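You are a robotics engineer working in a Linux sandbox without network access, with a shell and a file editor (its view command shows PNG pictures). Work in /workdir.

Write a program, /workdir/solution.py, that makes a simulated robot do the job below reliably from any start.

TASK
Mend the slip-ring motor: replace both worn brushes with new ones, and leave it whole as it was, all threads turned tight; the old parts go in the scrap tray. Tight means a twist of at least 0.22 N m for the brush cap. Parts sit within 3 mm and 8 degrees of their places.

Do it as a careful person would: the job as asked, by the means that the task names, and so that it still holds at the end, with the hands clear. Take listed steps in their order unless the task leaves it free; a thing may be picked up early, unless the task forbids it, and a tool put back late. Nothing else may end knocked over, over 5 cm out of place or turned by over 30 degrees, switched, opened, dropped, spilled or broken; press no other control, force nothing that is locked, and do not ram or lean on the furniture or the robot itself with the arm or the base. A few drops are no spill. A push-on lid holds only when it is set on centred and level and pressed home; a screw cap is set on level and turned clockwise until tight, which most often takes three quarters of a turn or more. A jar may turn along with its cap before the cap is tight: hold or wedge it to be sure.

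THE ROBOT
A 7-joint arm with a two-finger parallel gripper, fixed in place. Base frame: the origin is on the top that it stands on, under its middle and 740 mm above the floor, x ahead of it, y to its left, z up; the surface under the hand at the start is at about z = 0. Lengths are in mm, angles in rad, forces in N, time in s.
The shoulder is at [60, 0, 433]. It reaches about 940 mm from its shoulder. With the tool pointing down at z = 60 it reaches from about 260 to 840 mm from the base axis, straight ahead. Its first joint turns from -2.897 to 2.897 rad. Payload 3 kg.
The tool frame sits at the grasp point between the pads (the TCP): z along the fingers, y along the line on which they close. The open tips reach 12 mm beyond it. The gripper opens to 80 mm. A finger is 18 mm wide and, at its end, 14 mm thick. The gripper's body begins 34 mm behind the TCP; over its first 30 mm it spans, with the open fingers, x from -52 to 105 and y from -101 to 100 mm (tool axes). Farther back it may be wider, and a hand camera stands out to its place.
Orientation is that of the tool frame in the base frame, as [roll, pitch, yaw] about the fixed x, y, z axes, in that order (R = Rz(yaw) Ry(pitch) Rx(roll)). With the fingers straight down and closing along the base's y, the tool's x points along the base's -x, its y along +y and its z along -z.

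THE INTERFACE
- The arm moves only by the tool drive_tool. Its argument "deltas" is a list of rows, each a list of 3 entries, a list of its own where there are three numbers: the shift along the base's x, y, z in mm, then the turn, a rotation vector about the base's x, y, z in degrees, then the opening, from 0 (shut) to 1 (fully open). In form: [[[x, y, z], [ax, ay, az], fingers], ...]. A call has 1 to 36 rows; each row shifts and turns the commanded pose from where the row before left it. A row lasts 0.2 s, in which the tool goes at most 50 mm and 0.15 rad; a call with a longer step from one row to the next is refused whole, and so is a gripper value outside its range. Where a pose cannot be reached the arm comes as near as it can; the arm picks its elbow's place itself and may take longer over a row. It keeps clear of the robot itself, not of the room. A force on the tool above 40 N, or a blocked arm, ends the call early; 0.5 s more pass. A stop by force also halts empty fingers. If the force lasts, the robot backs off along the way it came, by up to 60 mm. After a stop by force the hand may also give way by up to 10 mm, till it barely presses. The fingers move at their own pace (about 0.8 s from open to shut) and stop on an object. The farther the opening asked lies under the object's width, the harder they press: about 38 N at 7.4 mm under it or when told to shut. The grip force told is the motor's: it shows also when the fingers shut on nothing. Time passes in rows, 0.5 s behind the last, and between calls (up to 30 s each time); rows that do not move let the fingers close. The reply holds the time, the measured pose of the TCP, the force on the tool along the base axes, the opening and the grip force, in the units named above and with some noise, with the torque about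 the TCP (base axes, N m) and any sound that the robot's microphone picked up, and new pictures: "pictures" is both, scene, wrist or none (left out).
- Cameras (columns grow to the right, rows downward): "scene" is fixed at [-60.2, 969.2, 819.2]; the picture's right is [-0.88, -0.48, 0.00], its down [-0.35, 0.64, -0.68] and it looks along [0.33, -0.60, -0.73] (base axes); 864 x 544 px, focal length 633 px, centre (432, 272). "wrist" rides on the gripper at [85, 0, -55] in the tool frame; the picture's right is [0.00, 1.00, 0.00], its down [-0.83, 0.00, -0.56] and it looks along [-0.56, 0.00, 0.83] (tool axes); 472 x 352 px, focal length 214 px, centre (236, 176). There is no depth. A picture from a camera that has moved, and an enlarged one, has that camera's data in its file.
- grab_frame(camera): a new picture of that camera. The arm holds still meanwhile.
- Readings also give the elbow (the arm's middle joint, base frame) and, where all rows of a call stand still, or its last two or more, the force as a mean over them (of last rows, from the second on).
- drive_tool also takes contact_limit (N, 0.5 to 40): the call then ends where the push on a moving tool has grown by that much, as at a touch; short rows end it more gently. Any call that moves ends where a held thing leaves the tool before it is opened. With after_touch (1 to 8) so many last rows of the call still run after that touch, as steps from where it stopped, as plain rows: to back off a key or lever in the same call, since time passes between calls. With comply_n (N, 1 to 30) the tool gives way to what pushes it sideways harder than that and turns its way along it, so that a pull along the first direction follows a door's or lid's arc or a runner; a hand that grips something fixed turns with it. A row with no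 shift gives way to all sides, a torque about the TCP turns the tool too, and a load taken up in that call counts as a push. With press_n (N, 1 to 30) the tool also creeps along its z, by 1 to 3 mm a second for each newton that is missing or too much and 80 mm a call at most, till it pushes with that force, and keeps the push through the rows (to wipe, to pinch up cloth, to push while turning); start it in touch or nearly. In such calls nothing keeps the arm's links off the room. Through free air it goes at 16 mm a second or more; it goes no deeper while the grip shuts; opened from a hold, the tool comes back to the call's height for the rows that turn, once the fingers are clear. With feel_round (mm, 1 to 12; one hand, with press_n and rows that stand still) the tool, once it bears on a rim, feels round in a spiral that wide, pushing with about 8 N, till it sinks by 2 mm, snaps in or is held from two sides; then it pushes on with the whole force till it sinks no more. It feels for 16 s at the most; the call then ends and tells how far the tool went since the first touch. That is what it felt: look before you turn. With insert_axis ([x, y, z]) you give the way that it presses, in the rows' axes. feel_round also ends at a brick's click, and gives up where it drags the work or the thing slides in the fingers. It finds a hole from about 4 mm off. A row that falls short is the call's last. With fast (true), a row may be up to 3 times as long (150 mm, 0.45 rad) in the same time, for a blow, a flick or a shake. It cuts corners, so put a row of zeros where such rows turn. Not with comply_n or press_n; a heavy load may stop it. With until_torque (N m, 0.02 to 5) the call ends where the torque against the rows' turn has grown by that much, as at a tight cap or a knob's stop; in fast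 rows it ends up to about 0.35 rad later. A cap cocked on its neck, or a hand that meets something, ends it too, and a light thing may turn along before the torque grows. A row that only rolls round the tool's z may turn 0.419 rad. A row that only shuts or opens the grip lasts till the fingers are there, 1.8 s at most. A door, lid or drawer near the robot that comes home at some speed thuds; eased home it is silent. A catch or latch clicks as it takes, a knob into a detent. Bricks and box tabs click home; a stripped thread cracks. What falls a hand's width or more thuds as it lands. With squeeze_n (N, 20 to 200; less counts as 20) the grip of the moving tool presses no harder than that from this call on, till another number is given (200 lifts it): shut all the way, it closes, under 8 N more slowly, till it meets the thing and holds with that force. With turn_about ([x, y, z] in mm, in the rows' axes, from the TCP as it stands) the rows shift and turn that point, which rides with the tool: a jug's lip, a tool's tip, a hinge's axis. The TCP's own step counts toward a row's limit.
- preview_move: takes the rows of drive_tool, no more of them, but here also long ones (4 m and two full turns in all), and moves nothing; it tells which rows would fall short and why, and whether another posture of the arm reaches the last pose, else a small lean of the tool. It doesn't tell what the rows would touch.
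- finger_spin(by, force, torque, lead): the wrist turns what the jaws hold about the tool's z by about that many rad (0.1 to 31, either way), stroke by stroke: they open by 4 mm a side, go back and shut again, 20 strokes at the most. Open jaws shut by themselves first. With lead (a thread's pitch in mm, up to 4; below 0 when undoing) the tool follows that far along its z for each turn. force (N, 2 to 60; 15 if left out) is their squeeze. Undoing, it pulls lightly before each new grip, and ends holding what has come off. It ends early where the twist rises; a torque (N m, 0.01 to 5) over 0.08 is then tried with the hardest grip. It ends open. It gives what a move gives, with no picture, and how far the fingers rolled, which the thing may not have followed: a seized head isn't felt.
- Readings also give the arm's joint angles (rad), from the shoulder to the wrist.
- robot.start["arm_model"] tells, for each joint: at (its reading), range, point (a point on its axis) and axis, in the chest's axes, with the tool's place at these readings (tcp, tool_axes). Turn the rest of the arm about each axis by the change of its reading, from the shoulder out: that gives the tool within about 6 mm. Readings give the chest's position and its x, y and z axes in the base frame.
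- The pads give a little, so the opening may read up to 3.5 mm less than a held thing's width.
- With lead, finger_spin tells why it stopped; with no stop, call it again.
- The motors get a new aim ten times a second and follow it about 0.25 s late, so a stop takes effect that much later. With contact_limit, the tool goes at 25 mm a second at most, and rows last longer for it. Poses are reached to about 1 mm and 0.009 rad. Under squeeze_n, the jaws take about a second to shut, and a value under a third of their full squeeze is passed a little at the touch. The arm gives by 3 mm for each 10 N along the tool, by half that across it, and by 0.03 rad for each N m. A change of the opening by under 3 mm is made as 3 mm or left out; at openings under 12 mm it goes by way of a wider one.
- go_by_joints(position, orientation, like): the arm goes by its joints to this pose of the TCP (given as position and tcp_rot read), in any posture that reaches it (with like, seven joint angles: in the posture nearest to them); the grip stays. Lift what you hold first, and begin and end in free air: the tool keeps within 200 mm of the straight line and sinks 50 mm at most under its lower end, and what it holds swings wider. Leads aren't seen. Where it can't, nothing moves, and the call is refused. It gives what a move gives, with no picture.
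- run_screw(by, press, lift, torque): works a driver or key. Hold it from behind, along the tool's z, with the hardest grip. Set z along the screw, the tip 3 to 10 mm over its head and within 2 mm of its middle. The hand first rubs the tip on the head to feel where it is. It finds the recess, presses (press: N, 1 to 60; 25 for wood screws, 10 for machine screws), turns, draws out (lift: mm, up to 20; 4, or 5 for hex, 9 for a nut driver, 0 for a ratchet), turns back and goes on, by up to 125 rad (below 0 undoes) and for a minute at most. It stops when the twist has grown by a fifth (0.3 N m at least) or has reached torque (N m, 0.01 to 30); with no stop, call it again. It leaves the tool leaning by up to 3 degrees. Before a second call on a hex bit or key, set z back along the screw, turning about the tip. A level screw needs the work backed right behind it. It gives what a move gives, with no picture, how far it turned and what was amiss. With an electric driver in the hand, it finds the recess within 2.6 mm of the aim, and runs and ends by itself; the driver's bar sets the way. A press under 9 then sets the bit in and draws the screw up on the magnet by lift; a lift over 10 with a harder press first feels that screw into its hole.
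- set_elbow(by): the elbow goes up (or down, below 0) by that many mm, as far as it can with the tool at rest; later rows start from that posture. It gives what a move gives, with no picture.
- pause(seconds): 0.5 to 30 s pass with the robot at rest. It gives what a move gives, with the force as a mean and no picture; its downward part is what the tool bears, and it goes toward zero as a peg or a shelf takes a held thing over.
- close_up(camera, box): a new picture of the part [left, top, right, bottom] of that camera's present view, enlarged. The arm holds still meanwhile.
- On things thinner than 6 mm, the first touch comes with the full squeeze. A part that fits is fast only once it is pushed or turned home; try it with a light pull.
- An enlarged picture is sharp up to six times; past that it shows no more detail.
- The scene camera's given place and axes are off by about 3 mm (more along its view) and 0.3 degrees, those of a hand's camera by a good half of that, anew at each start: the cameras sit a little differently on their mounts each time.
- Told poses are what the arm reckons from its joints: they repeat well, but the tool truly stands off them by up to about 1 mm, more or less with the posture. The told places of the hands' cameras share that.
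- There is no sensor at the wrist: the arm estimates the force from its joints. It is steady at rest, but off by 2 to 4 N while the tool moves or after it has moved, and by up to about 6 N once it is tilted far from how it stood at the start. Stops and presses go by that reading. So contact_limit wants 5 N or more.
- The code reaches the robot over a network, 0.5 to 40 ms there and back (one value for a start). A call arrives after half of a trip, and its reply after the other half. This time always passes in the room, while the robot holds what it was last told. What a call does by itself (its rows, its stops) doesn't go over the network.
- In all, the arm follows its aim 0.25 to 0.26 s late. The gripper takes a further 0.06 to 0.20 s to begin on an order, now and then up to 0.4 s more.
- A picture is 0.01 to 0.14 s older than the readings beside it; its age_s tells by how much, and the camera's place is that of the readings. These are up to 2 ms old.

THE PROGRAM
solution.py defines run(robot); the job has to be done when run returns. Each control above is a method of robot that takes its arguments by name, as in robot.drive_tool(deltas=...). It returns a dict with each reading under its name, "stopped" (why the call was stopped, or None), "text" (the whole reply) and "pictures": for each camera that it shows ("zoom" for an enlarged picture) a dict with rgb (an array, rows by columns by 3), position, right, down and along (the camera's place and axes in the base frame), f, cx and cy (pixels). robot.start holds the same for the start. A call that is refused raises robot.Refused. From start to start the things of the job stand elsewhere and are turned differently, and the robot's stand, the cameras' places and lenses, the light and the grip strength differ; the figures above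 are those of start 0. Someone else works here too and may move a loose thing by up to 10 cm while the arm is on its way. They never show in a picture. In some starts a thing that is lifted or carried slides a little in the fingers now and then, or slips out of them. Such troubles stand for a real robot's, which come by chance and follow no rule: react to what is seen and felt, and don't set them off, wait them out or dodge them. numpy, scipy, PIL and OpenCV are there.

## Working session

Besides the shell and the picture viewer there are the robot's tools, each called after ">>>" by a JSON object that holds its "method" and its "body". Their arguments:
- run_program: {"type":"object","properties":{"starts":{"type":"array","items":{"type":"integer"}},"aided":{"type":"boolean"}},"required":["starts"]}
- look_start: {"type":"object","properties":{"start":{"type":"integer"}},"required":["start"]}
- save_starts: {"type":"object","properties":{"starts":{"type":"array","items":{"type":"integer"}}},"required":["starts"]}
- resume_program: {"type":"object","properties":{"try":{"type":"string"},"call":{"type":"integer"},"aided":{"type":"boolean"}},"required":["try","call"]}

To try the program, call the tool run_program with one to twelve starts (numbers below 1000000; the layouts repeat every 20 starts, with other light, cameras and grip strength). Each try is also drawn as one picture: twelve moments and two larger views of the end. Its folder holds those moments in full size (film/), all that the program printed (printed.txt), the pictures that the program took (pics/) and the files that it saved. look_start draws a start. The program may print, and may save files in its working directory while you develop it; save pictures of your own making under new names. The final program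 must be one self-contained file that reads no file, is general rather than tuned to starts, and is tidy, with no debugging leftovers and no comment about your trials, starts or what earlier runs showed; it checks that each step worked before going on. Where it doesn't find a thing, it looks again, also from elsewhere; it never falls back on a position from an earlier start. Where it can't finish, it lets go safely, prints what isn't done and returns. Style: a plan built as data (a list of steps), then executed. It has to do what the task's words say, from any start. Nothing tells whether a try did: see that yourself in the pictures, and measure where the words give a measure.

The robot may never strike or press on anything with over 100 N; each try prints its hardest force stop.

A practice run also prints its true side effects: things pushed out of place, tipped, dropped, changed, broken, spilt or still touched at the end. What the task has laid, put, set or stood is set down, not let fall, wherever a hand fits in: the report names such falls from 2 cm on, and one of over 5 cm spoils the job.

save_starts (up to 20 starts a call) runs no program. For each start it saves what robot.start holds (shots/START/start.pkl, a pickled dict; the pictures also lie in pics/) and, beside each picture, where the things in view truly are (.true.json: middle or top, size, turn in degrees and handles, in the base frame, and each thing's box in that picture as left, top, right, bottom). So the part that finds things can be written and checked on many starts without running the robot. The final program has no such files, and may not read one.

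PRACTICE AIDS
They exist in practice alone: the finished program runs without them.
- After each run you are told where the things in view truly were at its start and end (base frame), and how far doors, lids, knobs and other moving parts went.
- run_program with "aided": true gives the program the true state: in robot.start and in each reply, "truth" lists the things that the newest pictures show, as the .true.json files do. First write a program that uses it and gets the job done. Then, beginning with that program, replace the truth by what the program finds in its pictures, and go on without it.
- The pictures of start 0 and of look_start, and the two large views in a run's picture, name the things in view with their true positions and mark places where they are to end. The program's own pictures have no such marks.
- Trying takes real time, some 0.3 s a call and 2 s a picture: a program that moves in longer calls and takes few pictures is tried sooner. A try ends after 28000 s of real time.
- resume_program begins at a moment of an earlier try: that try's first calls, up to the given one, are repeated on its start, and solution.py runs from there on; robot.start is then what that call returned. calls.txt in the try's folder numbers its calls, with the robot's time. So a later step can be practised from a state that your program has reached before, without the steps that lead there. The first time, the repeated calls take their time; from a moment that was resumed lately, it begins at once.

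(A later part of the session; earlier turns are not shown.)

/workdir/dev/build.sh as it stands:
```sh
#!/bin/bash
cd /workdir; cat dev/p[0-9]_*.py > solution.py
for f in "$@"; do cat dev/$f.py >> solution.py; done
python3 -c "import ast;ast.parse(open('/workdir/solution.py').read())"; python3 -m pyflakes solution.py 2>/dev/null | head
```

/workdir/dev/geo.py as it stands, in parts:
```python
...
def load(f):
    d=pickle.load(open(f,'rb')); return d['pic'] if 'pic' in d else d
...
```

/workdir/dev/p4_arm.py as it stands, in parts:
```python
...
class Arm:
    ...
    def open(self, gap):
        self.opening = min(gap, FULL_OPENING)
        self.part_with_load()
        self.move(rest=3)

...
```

```bash
cd /workdir; cat dev/p6_job.py
```

```text
# ---------------------------------------------------------------- the job

def low_grasp(point, floor, heading, tilt):
    """The tool over a point, with its fingertips just clear of the floor."""
    axes = hanging(heading, tilt)
    return Pose(at_height(point, floor + 1 - (finger_points(0) @ axes.T)[:, 2].min()), axes)


def cap_grasps(cap, headings):
    return [Pose(cap(CAP_GRIP_DEPTH * Z), hanging(heading)) for heading in headings]


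def standing_axes():
    """The tool's axes with which a brush that was gripped lying hangs upright."""
    return [hanging(heading, LYING_GRIP_TILT - np.pi / 2) for heading in ALL_ROUND]


def open_end_right(cap, views):
    """The cap's pose or the same end for end: its open end is the one that is dark inside."""
    ends = [cap, cap @ Pose(CAP_HEIGHT * Z, turn(np.pi * X))]
    view, facing = max(itertools.product(views, (0, 1)), key=lambda pair: unit(pair[0].eye - cap.p) @ ends[pair[1]].R[:, 2])
    inner, rim = (view.sample(view.level, extent(ends[facing], radius, CAP_HEIGHT), 1) for radius in (16, CAP_RADIUS - 2))
    return ends[facing if np.percentile(inner, 25) < 0.6 * np.median(rim) else 1 - facing]


def righting_tilt(cap, tool):
    """The tool's tilt that brings a cap so held nearest to open end down, and how far from that it then is."""
    x, _, z = cap.R[:, 2] @ tool.R
    tilt = np.clip(-np.arctan2(x, z), BENCH_TILTS[0], BENCH_TILTS[-2])
    return tilt, abs(tilt + np.arctan2(x, z))


class Job:
    """The steps. Each looks first at how things stand, so that it can be taken again after a mishap."""

    def __init__(self, robot):
        self.arm = Arm(robot)
        self.bench = Bench(self.arm)
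        self.holder = self.rack = None
        self.cap_seated = self.cap_expected = None      # the middle of its top
        self.emptied = set()

    @property
    def across_slots(self):
        """The hand's heading for work on the holder: closing across the slots, the camera away from the motor."""
        return self.bench.motor.heading + np.pi

    def measure(self, name, shape, guess, moves, points, good=0.5):
        """Place a thing exactly in an enlarged picture of these points."""
        self.view = self.arm.look_at(points)
        pose, share = fit_edges([self.view], shape, guess, moves)
        if share < good:
            raise Trouble(f"the {name} is not seen clearly")
        return pose

    def motor_guesses(self, scene):
        """Where the motor may stand, as the scene camera tells and then the hand camera from round about."""
        about = (self.bench.overlook(turn(Z * heading) @ (500 * X)) for heading in (0, 0.8, 0, -0.8))
        for view in itertools.chain([scene], about):
            yield from (pose.p for score, pose in search(view, motor_template(), 0 * Z, 900, 20, count=2) if score > 0.45)

    def survey(self):
        arm, bench = self.arm, self.bench
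        arm.calibrate()
        scene = arm.look("scene")
        for guess in self.motor_guesses(scene):
            view = bench.overlook(guess)
            score, motor = search(view, motor_template(), 0 * Z, 900, 15)[0]
            if score > 0.75:
                break
        else:
            raise Trouble("the motor is not found")

        def best(template, reach, step):
            return max((search(each, template, motor.p, reach, step)[0] for each in (view, scene)), key=lambda found: found[0])

        score, leaflet = search(view, leaflet_template(), motor.p, 450, 20)[0]
        if score < 0.7:
            score, leaflet = best(leaflet_template(), 450, 20)
        bench.motor, bench.leaflet, bench.tray = motor, leaflet if score > 0.6 else None, best(tray_template(), 700, 20)[1]
        bench.map_bare([scene, view])
        self.rack = search(view, rack_template(), motor.p, 400, 6)[0][1].p
        self.cap_expected = motor(CAP_SEATED_TOP * Z)

    # The cap.

    def on_motor(self, point):
        return np.hypot(*(point - self.bench.motor.p)[:2]) < 20 and point[2] > HOLDER_TOP

    def see_upright_cap(self, top, reach=10.0):
        """The cap's place, with the middle of its top about there."""
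        self.bench.hover(top + 45 * Z, [self.across_slots] if self.on_motor(top) else ALL_ROUND, back=55)
        guess = Pose(top, hanging(0))
        return self.measure("cap", cap_shape, guess, upright(reach, 5), extent(guess, CAP_RADIUS + reach, 0, CAP_HEIGHT))

    def find_cap(self):
        expected, self.cap_expected = self.cap_expected, None
        if expected is not None:
            with contextlib.suppress(Trouble):
                return self.see_upright_cap(expected)
        cap = open_end_right(*self.bench.find(CAP, [*self.arm.left[CAP][:1], self.bench.motor.p]))
        return self.see_upright_cap(cap.p, 4) if cap.R[2, 2] < -0.995 else cap

    def unscrew_cap(self, cap):
        arm = self.arm
        if self.cap_seated is None:
            self.cap_seated, self.bench.motor = cap.p, on_bench(cap.p, self.bench.motor.heading)
        self.bench.pick(CAP, cap, cap_grasps(cap, [self.across_slots]))
        if cap.p[2] < self.cap_seated[2] + 3 or arm.feel(10 * Z, 12):
            stopped, _ = arm.spin(-26, force=30, torque=1.0)
            if "come off" not in stopped:
                raise Trouble("the cap does not come off")
            if arm.feel(10 * Z, 12):
                raise Trouble("the cap still holds")
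        arm.move(Pose(arm.aim.p + 35 * Z, hanging(self.across_slots)))

    def grip_fallen_cap(self, cap):
        """Grip the cap across, so that it can be turned towards open end down. Returns the tilt for that."""
        axis, middle = cap.R[:, 2], cap(CAP_HEIGHT / 2 * Z)
        headings = ALL_ROUND if abs(axis[2]) > 0.98 else heading_of(axis) + np.array([0, np.pi])
        axes = [hanging(heading, tilt) for heading in headings for tilt in BENCH_TILTS]
        grasps = [Pose(middle - 4 * R[:, 2], R) for R in axes]
        costs = [50 * righting_tilt(cap, grasp)[1] + 20 * (1 + grasp.R[2, 2]) for grasp in grasps]
        self.bench.pick(CAP, cap, grasps, costs)
        tilt, _ = righting_tilt(cap, self.arm.pose)
        self.arm.feel(30 * Z, 15)
        return tilt

    def room_as_stand(self, place):
        """The room that the hand has to stand a brush on the cap, if the cap is parked there."""
        grasp = at_height(place, CAP_HEIGHT + BRUSH_LENGTH - HEAD_HEIGHT / 2)
        checks = [self.bench.check(Pose(grasp, axes)) for axes in standing_axes()]
        return max([0] + [room for room, _, strain in checks if strain < np.inf])

    def park_cap(self, as_stand=False):
        """Bring the cap to stand on the bare bench, open end down, from wherever it is. Returns its place."""
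        bench = self.bench
        for _ in range(6):
            bench.cap = None
            cap, tilt = self.find_cap(), 0.0
            standing = cap.R[2, 2] < -0.995
            free = bench.room(cap.p) > 45 and any(map(bench.suits, cap_grasps(cap, ALL_ROUND)))
            if standing and free and cap.p[2] < CAP_HEIGHT + 5 and (not as_stand or self.room_as_stand(cap.p) > 8):
                bench.cap = self.cap_expected = at_height(cap.p, CAP_HEIGHT)
                return Pose(bench.cap, cap.R)
            if self.on_motor(cap.p) and cap.R[2, 2] < -0.95:
                self.unscrew_cap(cap)
            else:
                tilt = self.grip_fallen_cap(cap)
            places = self.free_places()
            place = next((place for place in places[:300:3] if self.room_as_stand(place) > 18), places[0])
            bench.put(place, [hanging(heading, tilt) for heading in ALL_ROUND])
            self.cap_expected = at_height(place, CAP_HEIGHT) if standing else None
        raise Trouble("the cap does not come to stand on the bench")

    def screw_cap_on(self):
        arm, bench = self.arm, self.bench
        cap = self.park_cap()
        bench.pick(CAP, cap, cap_grasps(cap, ALL_ROUND))
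        bench.cap = self.cap_expected = None
        held = arm.pose.inverse() @ Pose(cap.p, hanging(arm.pose.heading))
        on_thread = Pose(self.holder((THREAD_START + CAP_HEIGHT - HOLDER_TOP) * Z), hanging(self.across_slots)) @ held.inverse()
        arm.shift(30 * Z)
        bench.travel(on_thread.shifted(45 * Z))
        arm.move(on_thread.shifted(28 * Z), step=10)
        if abs(arm.touch_down(on_thread.p[2])) > 3.5:
            raise Trouble("the cap does not sit on its thread")
        stopped, rolled = arm.spin(28, force=10, torque=0.35)
        if "torque" not in stopped or rolled < 12:
            raise Trouble("the cap does not come tight")
        arm.open(FULL_OPENING)
        arm.move(Pose(arm.aim.p, hanging(self.across_slots)))
        arm.grip(CAP, Pose(self.cap_seated, hanging(0)), force=27)
        arm.move(Pose(arm.aim.p, hanging(self.across_slots - 0.4)), rest=2)
        arm.open(FULL_OPENING)
        arm.shift(50 * Z)
        if np.linalg.norm(self.see_upright_cap(self.cap_seated, 3).p - self.cap_seated) > 2:
            raise Trouble("the cap does not sit as it did")

    # The holder and the brushes.

    def see_slots(self):
        """Place the holder exactly. Returns the part that stands in each slot, or None."""
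        bench = self.bench
        guess = bench.motor.shifted(HOLDER_TOP * Z)
        bench.hover(guess.p + 55 * Z, [self.across_slots], back=60)
        moves = upright(3, 2, 0.05 if self.holder else 0.3)
        self.holder = self.measure("holder", holder_shape, guess, moves, extent(guess, CAP_RADIUS, 0, 18), good=0.3)
        bench.motor = on_bench(self.holder.p, self.holder.heading)
        view, content = self.view, {}
        for slot in SLOTS:
            top = self.seat(slot)(grid(np.linspace(-3, 3, 7), np.linspace(-6, 6, 7), [0]))
            level = view.sample(view.level, top)
            worn = view.sample(view.mask("rust"), top).mean() > 0.85 and level.std() < 0.12 * level.mean()
            content[slot] = NEW_BRUSH if view.sample(view.mask("brass"), top).mean() > 0.7 else WORN_BRUSH if worn else None
        return content

    def seat(self, slot):
        """The frame of a brush that sits in a slot."""
        return Pose(self.holder([slot, 0, BRUSH_TOP_IN_MOTOR - HOLDER_TOP]), hanging(self.across_slots))

    def draw_out(self, way=Z):
        if self.arm.feel(32 * way, 15):
            raise Trouble("the brush sticks")

    def grip_standing_brush(self, part, brush):
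        """Take an upright brush by its head. Returns its frame in tool axes."""
        tilts = np.radians([0, -10, 10])
        grasps = [Pose(brush(BRUSH_GRIP_DEPTH * Z), hanging(brush.heading, tilt)) for tilt in tilts]
        self.bench.pick(part, brush, grasps, 100 * np.abs(tilts))
        return self.arm.pose.inverse() @ brush

    def lift_fallen_brush(self, part, brush):
        """Take up a brush that lies or leans anyhow, across either end, or else from end to end."""
        axis, ends = brush.R[:, 2], brush(np.outer([HEAD_HEIGHT / 2, BRUSH_LENGTH - HEAD_HEIGHT / 2], Z))
        skews = np.radians([0, -20, 20, -40, 40])
        headings = [heading_of(axis)] if abs(axis[2]) < 0.9 else [heading_of(side) for side in brush.R.T[:2]]
        ways = [(end, heading + skew, 20 * abs(skew) + ends[:, 2].max() - end[2])
                for end in ends for heading in headings for skew in skews]
        if abs(axis[2]) < 0.2:
            ways += [(ends.mean(0), headings[0] + np.pi / 2 + skew, 8 + 30 * abs(skew)) for skew in skews[:3]]
        grasps, costs = zip(*[(low_grasp(point, max(point[2] - 8, 0), heading + side, tilt), cost + 15 * abs(tilt))
                              for point, heading, cost in ways for side in (0, np.pi) for tilt in BENCH_TILTS])
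        self.bench.pick(part, brush, grasps, costs)
        self.draw_out(-self.arm.aim.R[:, 2])

    def step_aside(self, along, height):
        """Carry a brush beside the motor, on the side away from the leaflet and not close by the robot's foot."""
        spots = self.bench.motor(grid(along + np.arange(0, 140, 10), [135 if height < HOLDER_TOP else 110], [height]))
        spot = spots[np.argmax(self.arm.joints.radius(spots) > 310)]
        self.bench.travel(self.arm.joints.within_reach(Pose(spot, hanging(self.across_slots))))

    def lay_in_tray(self):
        """Set what is held down in the emptier half of the tray, with the fingers clear of its walls."""
        arm, bench = self.arm, self.bench
        view = bench.find_tray()
        floor, patch = view.mask("tray"), grid(np.linspace(-24, 24, 13), np.linspace(-26, 26, 13), [TRAY_FLOOR])
        along = max((-22, 22), key=lambda along: view.sample(floor, bench.tray(patch + along * X)).mean())
        spot, inside, poses = bench.tray([along, 0, TRAY_FLOOR]), np.array(TRAY_SIZE) / 2 - TRAY_WALL - 4, []
        for heading in bench.tray.heading + ALL_ROUND:
            pose = bench.resting(spot, arm.joints.within_reach(Pose(spot + BRUSH_LENGTH * Z, hanging(heading))).R)
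            points = (bench.tray.inverse() @ pose)(np.vstack([finger_points(arm.releasing_gap), arm.load]))
            low = points[points[:, 2] < TRAY_RIM + 8, :2]
            excess = np.maximum(low.max(0) - inside, 0) + np.minimum(low.min(0) + inside, 0)
            poses.append(pose.shifted(-bench.tray.R[:, :2] @ excess))
        bench.set_down(poses, above=50)

    def scrap_brush(self, slot):
        if self.see_slots()[slot] is not WORN_BRUSH and slot in self.emptied:
            return
        self.emptied.add(slot)
        self.grip_standing_brush(WORN_BRUSH, self.seat(slot))
        self.draw_out()
        self.step_aside(-50, 115)
        self.step_aside(220, 115)
        self.lay_in_tray()

    def count_scrap(self, side):
        """How many heads of worn brushes show in the tray from this side."""
        bench = self.bench
        rim = bench.tray(grid([-1, 1], [-1, 1], [0, 1]) * np.r_[np.array(TRAY_SIZE) / 2 - TRAY_WALL, TRAY_RIM])
        bench.hover(bench.tray.p + 170 * Z, back=50, costs=10 * np.abs(wrap(ALL_ROUND - side)))
        view = self.arm.look_at(rim)
        view.cover(rim)
        pixel = np.linalg.norm(view.eye - rim.mean(0)) / view.focal
        disc = cv2.getStructuringElement(cv2.MORPH_ELLIPSE, (int(7 / pixel) | 1,) * 2)
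        labels, _ = ndimage.label(ndimage.binary_opening(view.mask("rust in the tray") & (view.blind > 0), disc))
        return np.sum(np.bincount(labels.ravel())[1:] * pixel ** 2 > 70)

    def gather_scrap(self):
        """See that both worn brushes are in the tray, and fetch any that fell on the way."""
        for _ in range(5):
            self.bench.find_tray()
            if any(self.count_scrap(side) >= len(SLOTS) for side in self.arm.pose.heading + ALL_ROUND[::3]):
                return
            brush, _ = self.bench.find(WORN_BRUSH, self.arm.left[WORN_BRUSH][::-1])
            self.lift_fallen_brush(WORN_BRUSH, brush)
            if self.arm.gap < 2 * BRUSH_WIDTH:
                self.lay_in_tray()
            else:
                self.bench.put(self.free_places()[0], [hanging(heading) for heading in ALL_ROUND])
        raise Trouble("the worn brushes are not both in the tray")

    def see_standing_brush(self, brush):
        """The exact place of an upright new brush, facing the way that the hand will take it."""
        arm, shape = self.arm, brush_shape(NEW_CARBON, [((-30, -30, 34), (30, 30, 50))])
        headings = brush.heading + np.array([0, np.pi])
        self.bench.hover(brush.p + 35 * Z, headings, back=25, costs=4 * np.abs(wrap(headings - self.across_slots)))
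        if brush.R[:, 0] @ arm.aim.R[:, 0] < 0:
            brush = Pose(brush.p, hanging(brush.heading + np.pi))
        return self.measure("new brush", shape, brush, upright(2, 1.5, 0.1), extent(brush, 16, 0, 34))

    def right_brush(self, brush):
        """Stand a new brush that lies in the open on top of the cap. From elsewhere, lay it in the open."""
        arm, bench = self.arm, self.bench
        head, heading = brush(HEAD_HEIGHT / 2 * Z), heading_of(brush.R[:, 2])
        grasp = low_grasp(head, 0, heading, LYING_GRIP_TILT)
        if head[2] < 12 and abs(brush.R[2, 2]) < 0.3 and bench.suits(grasp):
            arm.left[NEW_BRUSH].insert(0, head)
            cap = self.park_cap(as_stand=True)
            flat = hanging(heading, np.pi / 2)
            bench.pick(NEW_BRUSH, Pose(at_height(head, 7) - HEAD_HEIGHT / 2 * flat[:, 2], flat), [grasp])
            self.draw_out()
            bench.put(cap.p, standing_axes())
        else:
            self.lift_fallen_brush(NEW_BRUSH, brush)
            place, offset = self.free_places()[0], lean_and_heading(arm.pose)[1] - heading
            good = [each for each in ALL_ROUND if all(
                bench.suits(low_grasp(head, 0, each, LYING_GRIP_TILT), 15) for head in extent(Pose(place), 30, 0)[::4])]
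            bench.put(place, [hanging(each + offset) for each in good or ALL_ROUND])

    def fetch_new_brush(self):
        """Take a new brush upright by its head. Returns its frame in tool axes."""
        places = [self.rack, *self.arm.left[NEW_BRUSH]]
        for _ in range(5):
            brush, _ = self.bench.find(NEW_BRUSH, places, fitted=[self.seat(slot) for slot in SLOTS])
            if brush.R[2, 2] < -0.998:
                with contextlib.suppress(NoWay):
                    return self.grip_standing_brush(NEW_BRUSH, self.see_standing_brush(Pose(brush.p, hanging(brush.heading))))
            self.right_brush(brush)
            places.insert(0, self.arm.left[NEW_BRUSH][0])
        raise Trouble("the new brush does not come to stand")

    def see_held_brush(self, held):
        """How the brush lies in the fingers, seen against the bare bench."""
        self.step_aside(-40, BRUSH_TOP_IN_MOTOR + BRUSH_LENGTH + 5)
        tool, pads = self.arm.pose, [((-9, y, -9), (9, y + 5, 12)) for y in (-12.5, 7.5)]
        guess, (_, y, z) = tool @ held, tool.R.T
        moves = shifts(y, 8 * z) + turns(0.2 * y)
        brush = self.measure("held brush", brush_shape(NEW_CARBON, pads), guess, moves, extent(guess, 14, 0, 52))
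        slid = np.linalg.norm(brush(BRUSH_LENGTH * Z) - guess(BRUSH_LENGTH * Z)) > 1.5
        return tool.inverse() @ brush if slid else held

    def insert_brush(self, slot, held):
        """Returns whether the brush went in."""
        arm = self.arm
        depth = BRUSH_LENGTH - BRUSH_TOP_IN_MOTOR + HOLDER_TOP
        self.bench.travel(self.seat(slot).shifted((depth + 25) * Z) @ held.inverse())
        self.holder = self.measure("holder", holder_shape, self.holder, upright(1.5, 0, 0.01),
                                   extent(self.holder, CAP_RADIUS, 0), good=0.3)
        seated = self.seat(slot) @ held.inverse()
        for gap in (14, 6):
            arm.move(seated.shifted((depth + gap) * Z), step=8)
        if arm.touch_down(seated.p[2]) > depth - 6:
            arm.move(rest=5, press_n=10, feel_round=3)
        return arm.pose.p[2] - seated.p[2] < 10

    def press_home(self, slot):
        """Push a brush down with the fingertips, and so feel that it sits."""
        arm, touching = self.arm, self.seat(slot).shifted(FINGER_TIP * Z)
        arm.open(0)
        self.bench.travel(touching.shifted(28 * Z))
        height = arm.touch_down(touching.p[2])
        arm.shift(30 * Z)
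        if not -4 < height < 2.5:
            raise Trouble("the brush does not sit in its slot")

    def fit_brush(self, slot):
        arm, content = self.arm, self.see_slots()[slot]
        if content is WORN_BRUSH:
            self.scrap_brush(slot)
        if content is not NEW_BRUSH:
            held = self.fetch_new_brush()
            self.draw_out()
            self.step_aside(-110, 115)
            for _ in range(3):
                held = self.see_held_brush(held)
                if self.insert_brush(slot, held):
                    break
                arm.feel(20 * Z, 15)
            else:
                raise Trouble("the brush does not enter its slot")
            arm.open(BRUSH_WIDTH + 14)
            arm.shift(30 * Z)
            if self.see_slots()[slot] is not NEW_BRUSH:
                raise Trouble("the brush does not stand in its slot")
        self.press_home(slot)

    # Getting clear.

    def free_places(self):
        """Places for what is held, away from the cap and from where other parts were let go."""
        taken = [places[0] for part, places in self.arm.left.items() if places and part is not self.arm.held]
        return self.bench.free_places(taken)

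    def let_go(self):
        """Set down what is held, or leave it where it is fast, and lift the hand clear."""
        arm = self.arm
        arm.aim = arm.pose
        with contextlib.suppress(Trouble, arm.robot.Refused):
            if arm.held and not arm.feel(35 * Z, 15):
                self.bench.put(self.free_places()[0], [hanging(heading) for heading in ALL_ROUND])
        with contextlib.suppress(Trouble, arm.robot.Refused):
            arm.open(arm.gap + 14)
            arm.feel(-20 * arm.aim.R[:, 2], 15)
            arm.feel(30 * Z, 15)


# Each step: what it does, how, and how many steps to go back when it fails.
PLAN = [
    ("survey the bench", Job.survey, 0),
    ("take the cap off", Job.park_cap, 0),
    ("scrap the first worn brush", lambda job: job.scrap_brush(SLOTS[0]), 0),
    ("scrap the second worn brush", lambda job: job.scrap_brush(SLOTS[1]), 0),
    ("fit the first new brush", lambda job: job.fit_brush(SLOTS[1]), 0),
    ("fit the second new brush", lambda job: job.fit_brush(SLOTS[0]), 0),
    ("screw the cap on", Job.screw_cap_on, 5),
    ("see both worn brushes in the tray", Job.gather_scrap, 0),
]


def run(robot):
    job, failures, index = Job(robot), collections.Counter(), 0
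    while index < len(PLAN):
        name, step, back = PLAN[index]
        try:
            step(job)
            index += 1
        except (Trouble, robot.Refused) as trouble:
            print(f"Trouble with '{name}': {trouble}")
            job.let_go()
            failures[name] += 1
            if failures[name] == ATTEMPTS:
                print("Not done:", "; ".join(name for name, _, _ in PLAN[index:]))
                return
            index -= back
    print("Done.")
```

```bash
cd /workdir; dev/build.sh; wc -l solution.py; grep -n -i -E "truth|chaos|open\(\"|log\.txt|pickle|start [0-9]|trial run" solution.py; python3 -m pyflakes solution.py; cp solution.py dev/bak/solution_050.py; tail -5 solution.py
```

```text
1505 solution.py
            if failures[name] == ATTEMPTS:
                print("Not done:", "; ".join(name for name, _, _ in PLAN[index:]))
                return
            index -= back
    print("Done.")
python3.13: No module named pyflakes
```

>>> {"method": "run_program", "body": {"starts": [300,301,302,303,304,305,306,307,308,309,310,311]}}

```text
start 300: the program ran to its end; ended at 391 s after 155 calls; force stops 0; side effects: none; picture: runs/050_start300/film.png
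truly, at the start (base frame, mm): new brush middle [320.0, 232.0, 27.0], turned -90.0 degrees; new brush middle [320.0, 188.0, 27.0], turned -90.0 degrees; brush cap middle [310.0, 380.0, 135.0], turned -90.0 degrees; scrap tray top [280.0, 710.0, 6.0], turned -90.0 degrees
truly, at the end (base frame, mm): brush cap middle [310.0, 380.0, 135.0], turned 80.0 degrees; worn brush middle [281.0, 688.0, 29.0], turned 60.0 degrees; worn brush middle [281.0, 731.0, 29.0], turned -90.0 degrees; scrap tray top [280.0, 710.0, 6.0], turned -90.0 degrees; scrap tray middle [280.0, 710.0, 20.0], turned -90.0 degrees; leaflet middle [502.0, 448.0, 133.0], turned -91.0 degrees
Done.

start 301: the program ran to its end; ended at 400 s after 152 calls; force stops 0; side effects: none; picture: runs/050_start301/film.png
truly, at the start (base frame, mm): new brush middle [370.0, 282.0, 27.0], turned -90.0 degrees; new brush middle [370.0, 238.0, 27.0], turned -90.0 degrees; brush cap middle [360.0, 430.0, 135.0], turned -90.0 degrees; scrap tray top [330.0, 760.0, 6.0], turned -90.0 degrees
truly, at the end (base frame, mm): worn brush middle [331.0, 742.0, 29.0], turned 60.0 degrees; worn brush middle [320.0, 767.0, 11.0], turned 43.0 degrees; scrap tray top [331.0, 762.0, 6.0], turned -90.0 degrees; scrap tray middle [331.0, 762.0, 20.0], turned -90.0 degrees
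Done.

start 302: the program ran to its end; ended at 568 s after 232 calls; force stops 0; side effects: none; picture: runs/050_start302/film.png
truly, at the start (base frame, mm): new brush middle [370.0, 232.0, 27.0], turned -90.0 degrees; new brush middle [370.0, 188.0, 27.0], turned -90.0 degrees; brush cap middle [360.0, 380.0, 135.0], turned -90.0 degrees; scrap tray top [330.0, 710.0, 6.0], turned -90.0 degrees
truly, at the end (base frame, mm): brush cap middle [360.0, 380.0, 135.0], turned -7.0 degrees; worn brush middle [330.0, 689.0, 29.0], turned 59.0 degrees; worn brush middle [332.0, 734.0, 29.0], turned -119.0 degrees; scrap tray top [330.0, 710.0, 6.0], turned -90.0 degrees; scrap tray middle [330.0, 710.0, 20.0], turned -90.0 degrees; leaflet middle [610.0, 528.0, 133.0], turned -97.0 degrees
Trouble with 'fit the second new brush': the part slipped out of the fingers
Trouble with 'fit the second new brush': the fingers do not pass the new brush
Done.

start 303: the program ran to its end; ended at 396 s after 157 calls; force stops 0; side effects: none; picture: runs/050_start303/film.png
truly, at the start (base frame, mm): new brush middle [370.0, 182.0, 27.0], turned -90.0 degrees; new brush middle [370.0, 138.0, 27.0], turned -90.0 degrees; brush cap middle [360.0, 330.0, 135.0], turned -90.0 degrees; scrap tray top [330.0, 660.0, 6.0], turned -90.0 degrees; leaflet middle [596.0, 318.0, 133.0], turned -85.0 degrees
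truly, at the end (base frame, mm): brush cap middle [360.0, 330.0, 135.0], turned 81.0 degrees; worn brush middle [317.0, 661.0, 11.0], turned -47.0 degrees; worn brush middle [330.0, 680.0, 29.0], turned -90.0 degrees; scrap tray top [330.0, 660.0, 6.0], turned -90.0 degrees; scrap tray middle [330.0, 660.0, 20.0], turned -90.0 degrees
Trouble with 'scrap the second worn brush': the part slipped out of the fingers
Done.

start 304: the program ran to its end; ended at 405 s after 155 calls; force stops 0; side effects: none; picture: runs/050_start304/film.png
truly, at the start (base frame, mm): new brush middle [270.0, 282.0, 27.0], turned -90.0 degrees; new brush middle [270.0, 238.0, 27.0], turned -90.0 degrees; brush cap middle [260.0, 430.0, 135.0], turned -90.0 degrees; scrap tray top [230.0, 760.0, 6.0], turned -90.0 degrees
truly, at the end (base frame, mm): brush cap middle [260.0, 430.0, 135.0], turned -15.0 degrees; worn brush middle [231.0, 740.0, 29.0], turned 61.0 degrees; worn brush middle [219.0, 764.0, 11.0], turned 53.0 degrees; scrap tray top [230.0, 761.0, 6.0], turned -90.0 degrees; scrap tray middle [230.0, 761.0, 20.0], turned -90.0 degrees; leaflet middle [453.0, 565.0, 133.0], turned -95.0 degrees
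Done.

start 305: the program ran to its end; ended at 421 s after 169 calls; force stops 0; side effects: none; picture: runs/050_start305/film.png
truly, at the start (base frame, mm): new brush middle [370.0, 132.0, 27.0], turned -90.0 degrees; new brush middle [370.0, 88.0, 27.0], turned -90.0 degrees; brush cap middle [360.0, 280.0, 135.0], turned -90.0 degrees; scrap tray top [330.0, 610.0, 6.0], turned -90.0 degrees; leaflet middle [614.0, 256.0, 133.0], turned -84.0 degrees
truly, at the end (base frame, mm): brush cap middle [360.0, 280.0, 135.0], turned -115.0 degrees; worn brush middle [330.0, 587.0, 29.0], turned 61.0 degrees; worn brush middle [330.0, 632.0, 29.0], turned -90.0 degrees; scrap tray top [330.0, 610.0, 6.0], turned -90.0 degrees; scrap tray middle [330.0, 610.0, 20.0], turned -90.0 degrees
Trouble with 'take the cap off': the cap still holds
Done.

start 306: the program ran to its end; ended at 389 s after 154 calls; force stops 0; side effects: none; picture: runs/050_start306/film.png
truly, at the start (base frame, mm): new brush middle [370.0, 132.0, 27.0], turned -90.0 degrees; new brush middle [370.0, 88.0, 27.0], turned -90.0 degrees; brush cap middle [360.0, 280.0, 135.0], turned -90.0 degrees; scrap tray top [330.0, 610.0, 6.0], turned -90.0 degrees; leaflet middle [615.0, 241.0, 133.0], turned -85.0 degrees
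truly, at the end (base frame, mm): worn brush middle [332.0, 590.0, 29.0], turned 60.0 degrees; worn brush middle [331.0, 633.0, 29.0], turned -89.0 degrees; scrap tray top [330.0, 610.0, 6.0], turned -90.0 degrees; scrap tray middle [330.0, 610.0, 20.0], turned -90.0 degrees
Done.

start 307: the program ran to its end; ended at 404 s after 155 calls; force stops 0; side effects: none; picture: runs/050_start307/film.png
truly, at the start (base frame, mm): new brush middle [270.0, 282.0, 27.0], turned -90.0 degrees; new brush middle [270.0, 238.0, 27.0], turned -90.0 degrees; brush cap middle [260.0, 430.0, 135.0], turned -90.0 degrees; scrap tray top [230.0, 760.0, 6.0], turned -90.0 degrees; leaflet middle [528.0, 444.0, 133.0], turned -84.0 degrees
truly, at the end (base frame, mm): brush cap middle [260.0, 430.0, 135.0], turned -40.0 degrees; worn brush middle [231.0, 741.0, 29.0], turned 61.0 degrees; worn brush middle [230.0, 785.0, 29.0], turned -119.0 degrees; scrap tray top [230.0, 761.0, 6.0], turned -90.0 degrees; scrap tray middle [230.0, 761.0, 20.0], turned -90.0 degrees
Done.

start 308: the program ran to its end; ended at 406 s after 158 calls; force stops 0; side effects: none; picture: runs/050_start308/film.png
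truly, at the start (base frame, mm): new brush middle [320.0, 282.0, 27.0], turned -90.0 degrees; new brush middle [320.0, 238.0, 27.0], turned -90.0 degrees; brush cap middle [310.0, 430.0, 135.0], turned -90.0 degrees; scrap tray top [280.0, 760.0, 6.0], turned -90.0 degrees
truly, at the end (base frame, mm): brush cap middle [310.0, 430.0, 135.0], turned -44.0 degrees; worn brush middle [277.0, 738.0, 29.0], turned 89.0 degrees; worn brush middle [270.0, 767.0, 11.0], turned 35.0 degrees; scrap tray top [280.0, 760.0, 6.0], turned -90.0 degrees; scrap tray middle [280.0, 760.0, 20.0], turned -90.0 degrees; leaflet middle [538.0, 540.0, 133.0], turned -110.0 degrees
Done.

start 309: the program ran to its end; ended at 387 s after 152 calls; force stops 0; side effects: none; picture: runs/050_start309/film.png
truly, at the start (base frame, mm): new brush middle [426.0, -98.0, 27.0], turned -135.0 degrees; new brush middle [395.0, -129.0, 27.0], turned -135.0 degrees; brush cap middle [523.0, 14.0, 135.0], turned -135.0 degrees; scrap tray top [735.0, 269.0, 6.0], turned -135.0 degrees
truly, at the end (base frame, mm): worn brush middle [722.0, 255.0, 29.0], turned 15.0 degrees; worn brush middle [751.0, 284.0, 29.0], turned -135.0 degrees; scrap tray top [735.0, 269.0, 6.0], turned -135.0 degrees; scrap tray middle [735.0, 269.0, 20.0], turned -135.0 degrees
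Done.

start 310: the program ran to its end; ended at 390 s after 152 calls; force stops 0; side effects: none; picture: runs/050_start310/film.png
truly, at the start (base frame, mm): new brush middle [320.0, 232.0, 27.0], turned -90.0 degrees; new brush middle [320.0, 188.0, 27.0], turned -90.0 degrees; brush cap middle [310.0, 380.0, 135.0], turned -90.0 degrees; scrap tray top [280.0, 710.0, 6.0], turned -90.0 degrees; leaflet middle [560.0, 434.0, 133.0], turned -86.0 degrees
truly, at the end (base frame, mm): brush cap middle [310.0, 380.0, 135.0], turned 79.0 degrees; worn brush middle [281.0, 689.0, 29.0], turned 59.0 degrees; worn brush middle [280.0, 731.0, 29.0], turned -90.0 degrees; scrap tray top [280.0, 710.0, 6.0], turned -90.0 degrees; scrap tray middle [280.0, 710.0, 20.0], turned -90.0 degrees; leaflet middle [560.0, 434.0, 133.0], turned -86.0 degrees
Done.

start 311: the program ran to its end; ended at 387 s after 150 calls; force stops 0; side effects: none; picture: runs/050_start311/film.png
truly, at the start (base frame, mm): new brush middle [370.0, 132.0, 27.0], turned -90.0 degrees; new brush middle [370.0, 88.0, 27.0], turned -90.0 degrees; brush cap middle [360.0, 280.0, 135.0], turned -90.0 degrees; scrap tray top [330.0, 610.0, 6.0], turned -90.0 degrees; scrap tray middle [330.0, 610.0, 20.0], turned -90.0 degrees; leaflet middle [579.0, 372.0, 133.0], turned -96.0 degrees
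truly, at the end (base frame, mm): worn brush middle [329.0, 590.0, 29.0], turned 60.0 degrees; worn brush middle [331.0, 633.0, 29.0], turned -90.0 degrees; scrap tray top [330.0, 610.0, 6.0], turned -90.0 degrees; scrap tray middle [330.0, 610.0, 20.0], turned -90.0 degrees; leaflet middle [579.0, 372.0, 133.0], turned -96.0 degrees
Done.
```

View /workdir/runs/050_start301/film.png

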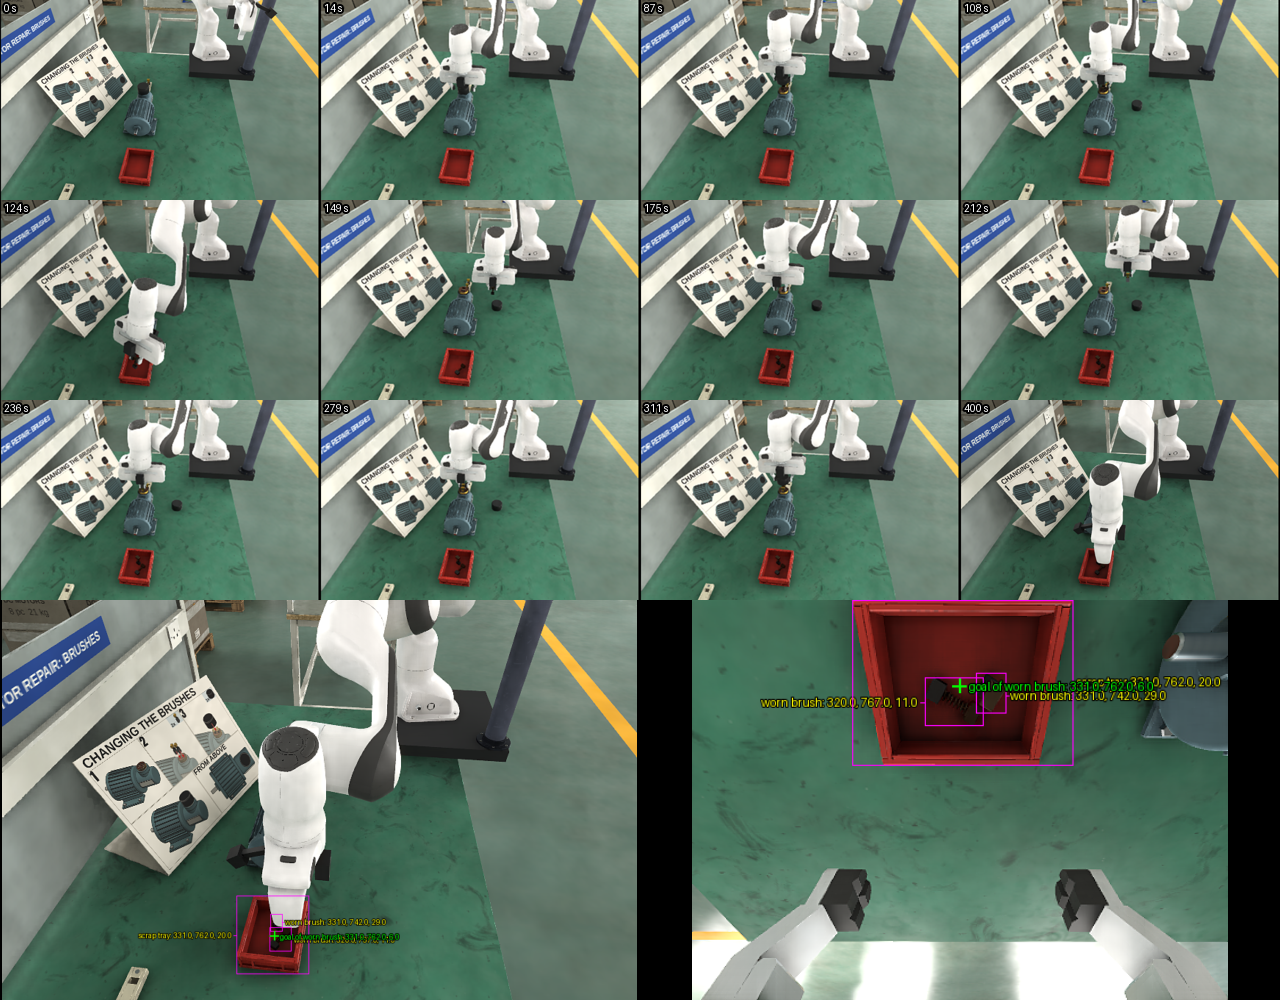

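```bash
cd /workdir/runs; ls 050_start301 050_start301/film; ls 050_start301/pics | tail -8; tail -32 050_start301/calls.txt | cut -c1-260
```

```text
050_start301:
calls.txt
film
film.png
pics
printed.txt
solution.py

050_start301/film:
00_0s.png
01_14s.png
02_87s.png
03_108s.png
04_124s.png
05_149s.png
06_175s.png
07_212s.png
08_236s.png
09_279s.png
10_311s.png
11_400s.png
171_zoom.json
171_zoom.png
173_wrist.json
173_wrist.png
175_zoom.json
175_zoom.png
178_zoom.json
178_zoom.png
121 287.3 s drive_tool
122 289.0 s drive_tool
123 291.3 s drive_tool
124 293.9 s drive_tool
125 295.0 s drive_tool
126 298.0 s drive_tool
127 298.0 s close_up
128 299.8 s drive_tool
129 301.3 s drive_tool
130 302.6 s drive_tool
131 305.5 s drive_tool
132 307.0 s drive_tool
133 308.1 s drive_tool
134 311.1 s drive_tool
135 312.0 s drive_tool
136 314.1 s drive_tool
137 316.4 s drive_tool
138 376.5 s finger_spin
139 377.8 s drive_tool
140 381.5 s drive_tool
141 383.8 s drive_tool
142 385.3 s drive_tool
143 387.3 s drive_tool
144 388.6 s drive_tool
145 390.3 s drive_tool
146 390.3 s close_up
147 393.5 s drive_tool
148 393.5 s grab_frame
149 395.5 s drive_tool
150 395.5 s close_up
151 399.8 s drive_tool
152 399.8 s close_up
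```

```bash
cd /workdir; cat > dev/verify.py <<'EOF'
import sys, glob, os, json, re
import numpy as np
from PIL import Image, ImageDraw
run = sys.argv[1]
dirs = sorted(glob.glob(f'/workdir/runs/{run}_start*'))
W, H = 212, 158
cols = 2
sheet = Image.new('RGB', (W*3*cols+10, H*((len(dirs)+cols-1)//cols)), 'white')
for k, d in enumerate(dirs):
    calls = [l.split() for l in open(d+'/calls.txt') if l.strip() and l.split()[0].isdigit()]
    pics = sorted(p for p in glob.glob(d+'/pics/*.png'))
    pics = [p for p in pics if not os.path.basename(p).startswith('000')]
    piccalls = [c for c in calls if c[-1] in ('close_up', 'grab_frame')]
    assert len(pics) == len(piccalls), (d, len(pics), len(piccalls))
    last_spin = max(int(c[0]) for c in calls if c[-1] == 'finger_spin')
    zooms = [(int(c[0]), p) for c, p in zip(piccalls, pics) if c[-1] == 'close_up']
    before = [p for n, p in zooms if n < last_spin]
    after = [p for n, p in zooms if n > last_spin]
    capcam = np.array(json.load(open(after[0][:-4]+'.json'))['position'])
    holder = [p for p in before if np.linalg.norm(np.array(json.load(open(p[:-4]+'.json'))['position']) - capcam) < 25][-1]
    for j, p in enumerate([holder, after[0], after[-1]]):
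        im = Image.open(p).convert('RGB').resize((W, H), Image.LANCZOS)
        if j == 2: im = im.point(lambda v: int(255*(v/255)**0.6))
        sheet.paste(im, ((k % cols)*(3*W+10)+j*W, (k//cols)*H))
    ImageDraw.Draw(sheet).text(((k % cols)*(3*W+10)+3, (k//cols)*H+3), d.split('start')[-1], fill='yellow')
sheet.save(f'/workdir/pics/verify_{run}.png')
EOF
python3 dev/verify.py 050
```

```text
(no output)
```

View /workdir/pics/verify_050.png

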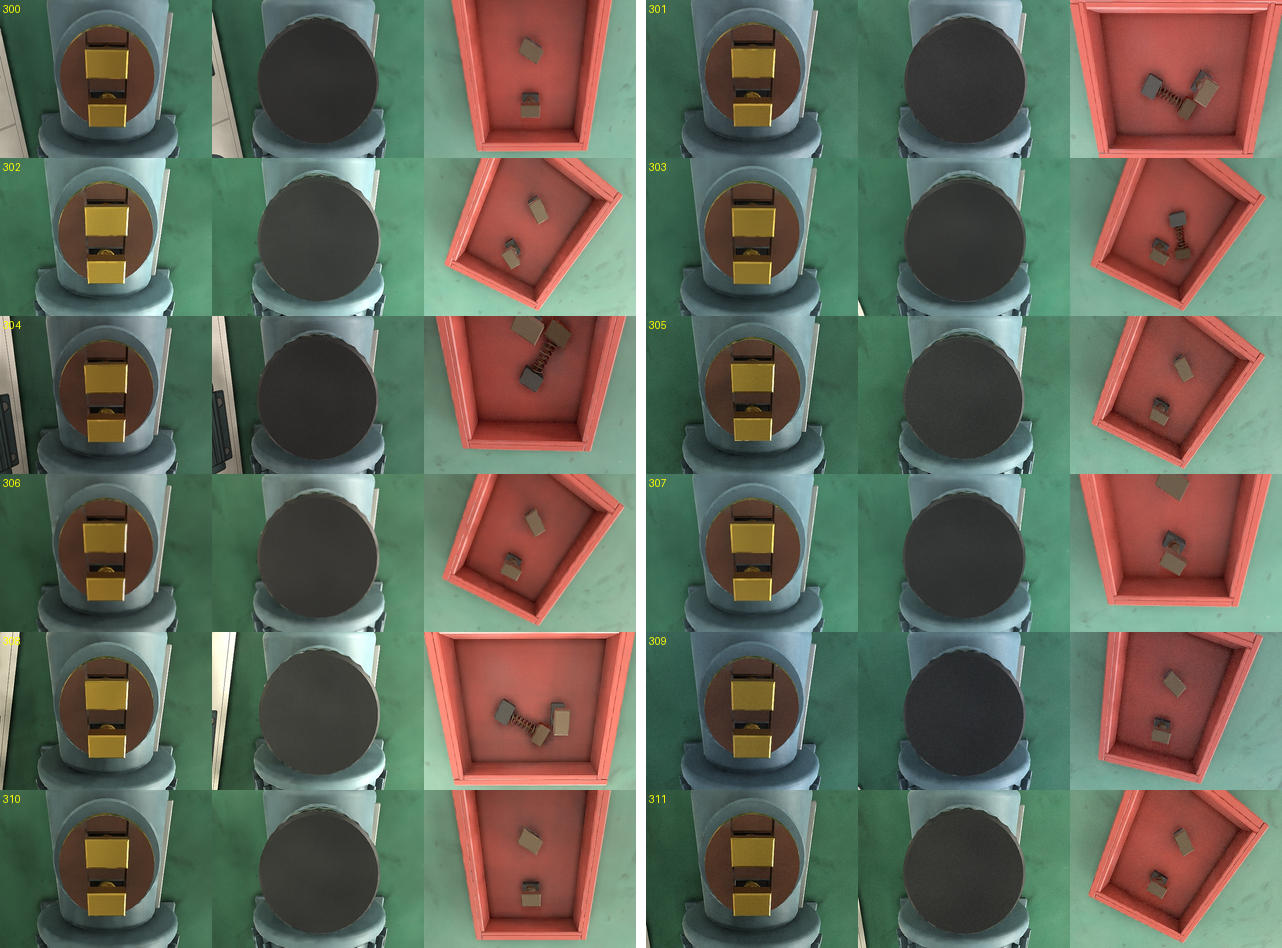

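```bash
cd /workdir; cat > dev/unused.py <<'EOF'
import ast, collections, builtins, symtable
src = open('/workdir/solution.py').read()
tree = ast.parse(src)
loads = collections.Counter()
for n in ast.walk(tree):
    if isinstance(n, ast.Name) and isinstance(n.ctx, ast.Load): loads[n.id] += 1
    if isinstance(n, ast.Attribute) and isinstance(n.ctx, ast.Load): loads['.'+n.attr] += 1
top = set()
for n in tree.body:
    if isinstance(n, (ast.FunctionDef, ast.ClassDef)): top.add(n.name)
    elif isinstance(n, ast.Assign):
        top |= {m.id for t in n.targets for m in ast.walk(t) if isinstance(m, ast.Name)}
    elif isinstance(n, (ast.Import, ast.ImportFrom)): top |= {(a.asname or a.name) for a in n.names}
print('unused top-level:', [t for t in top if not loads[t]])
for c in tree.body:
    if isinstance(c, ast.ClassDef):
        for f in c.body:
            if isinstance(f, ast.FunctionDef) and not f.name.startswith('__') and not loads['.'+f.name]: print('unused method', c.name, f.name)
print('unused attrs:', {n.attr for n in ast.walk(tree) if isinstance(n, ast.Attribute) and isinstance(n.ctx, ast.Store) and not loads['.'+n.attr]})
for f in ast.walk(tree):
    if isinstance(f, ast.FunctionDef):
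        st = {n.id for n in ast.walk(f) if isinstance(n, ast.Name) and isinstance(n.ctx, ast.Store)} | {a.arg for a in f.args.args}
        ld = {n.id for n in ast.walk(f) if isinstance(n, ast.Name) and isinstance(n.ctx, ast.Load)}
        u = st - ld - {'_', 'self'}
        if u: print('unused in', f.name, u)
def walk(t):
    for s in t.get_symbols():
        if s.is_global() and s.is_referenced() and s.get_name() not in top and not hasattr(builtins, s.get_name()): print('undefined', t.get_name(), s.get_name())
    for c in t.get_children(): walk(c)
walk(symtable.symtable(src, 'solution.py', 'exec'))
print('longest line', max(map(len, src.splitlines())))
EOF
python3 dev/unused.py; cd runs; sed -n 1,32p 050_start305/calls.txt | paste - - - -; echo; sed -n 36,70p 050_start303/calls.txt | paste - - - -
```

```text
unused top-level: ['run']
unused attrs: set()
unused in shape {'eye'}
longest line 134
1 0.3 s close_up	2 0.3 s close_up	3 0.4 s close_up	4 0.5 s close_up
5 0.5 s grab_frame	6 2.9 s drive_tool	7 2.9 s grab_frame	8 7.6 s drive_tool
9 7.6 s close_up	10 8.8 s drive_tool	11 10.4 s drive_tool	12 11.5 s drive_tool
13 14.4 s drive_tool	14 15.9 s drive_tool	15 78.9 s finger_spin	16 80.5 s drive_tool
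17 83.4 s drive_tool	18 84.5 s set_elbow	19 85.2 s drive_tool	20 93.4 s go_by_joints
21 101.2 s drive_tool	22 105.2 s drive_tool	23 106.8 s drive_tool	24 107.8 s drive_tool
25 108.8 s drive_tool	26 110.2 s drive_tool	27 112.1 s drive_tool	28 114.8 s drive_tool
29 116.8 s drive_tool	30 116.9 s grab_frame	31 118.7 s drive_tool	32 118.7 s close_up

36 120.7 s drive_tool	37 125.3 s drive_tool	38 126.6 s drive_tool	39 127.9 s drive_tool
40 131.3 s drive_tool	41 131.3 s close_up	42 132.7 s drive_tool	43 134.2 s drive_tool
44 135.3 s drive_tool	45 137.9 s drive_tool	46 139.4 s drive_tool	47 142.1 s drive_tool
48 145.3 s drive_tool	49 148.3 s drive_tool	50 150.9 s drive_tool	51 150.9 s grab_frame
52 156.1 s drive_tool	53 157.5 s drive_tool	54 159.4 s drive_tool	55 162.1 s drive_tool
56 163.8 s set_elbow	57 168.9 s drive_tool	58 168.9 s close_up	59 170.3 s drive_tool
60 170.4 s close_up	61 173.2 s drive_tool	62 173.2 s grab_frame	63 174.1 s set_elbow
64 174.8 s drive_tool	65 176.7 s go_by_joints	66 178.6 s drive_tool	67 178.7 s close_up
68 184.1 s drive_tool	69 184.1 s close_up	70 192.3 s drive_tool	
```

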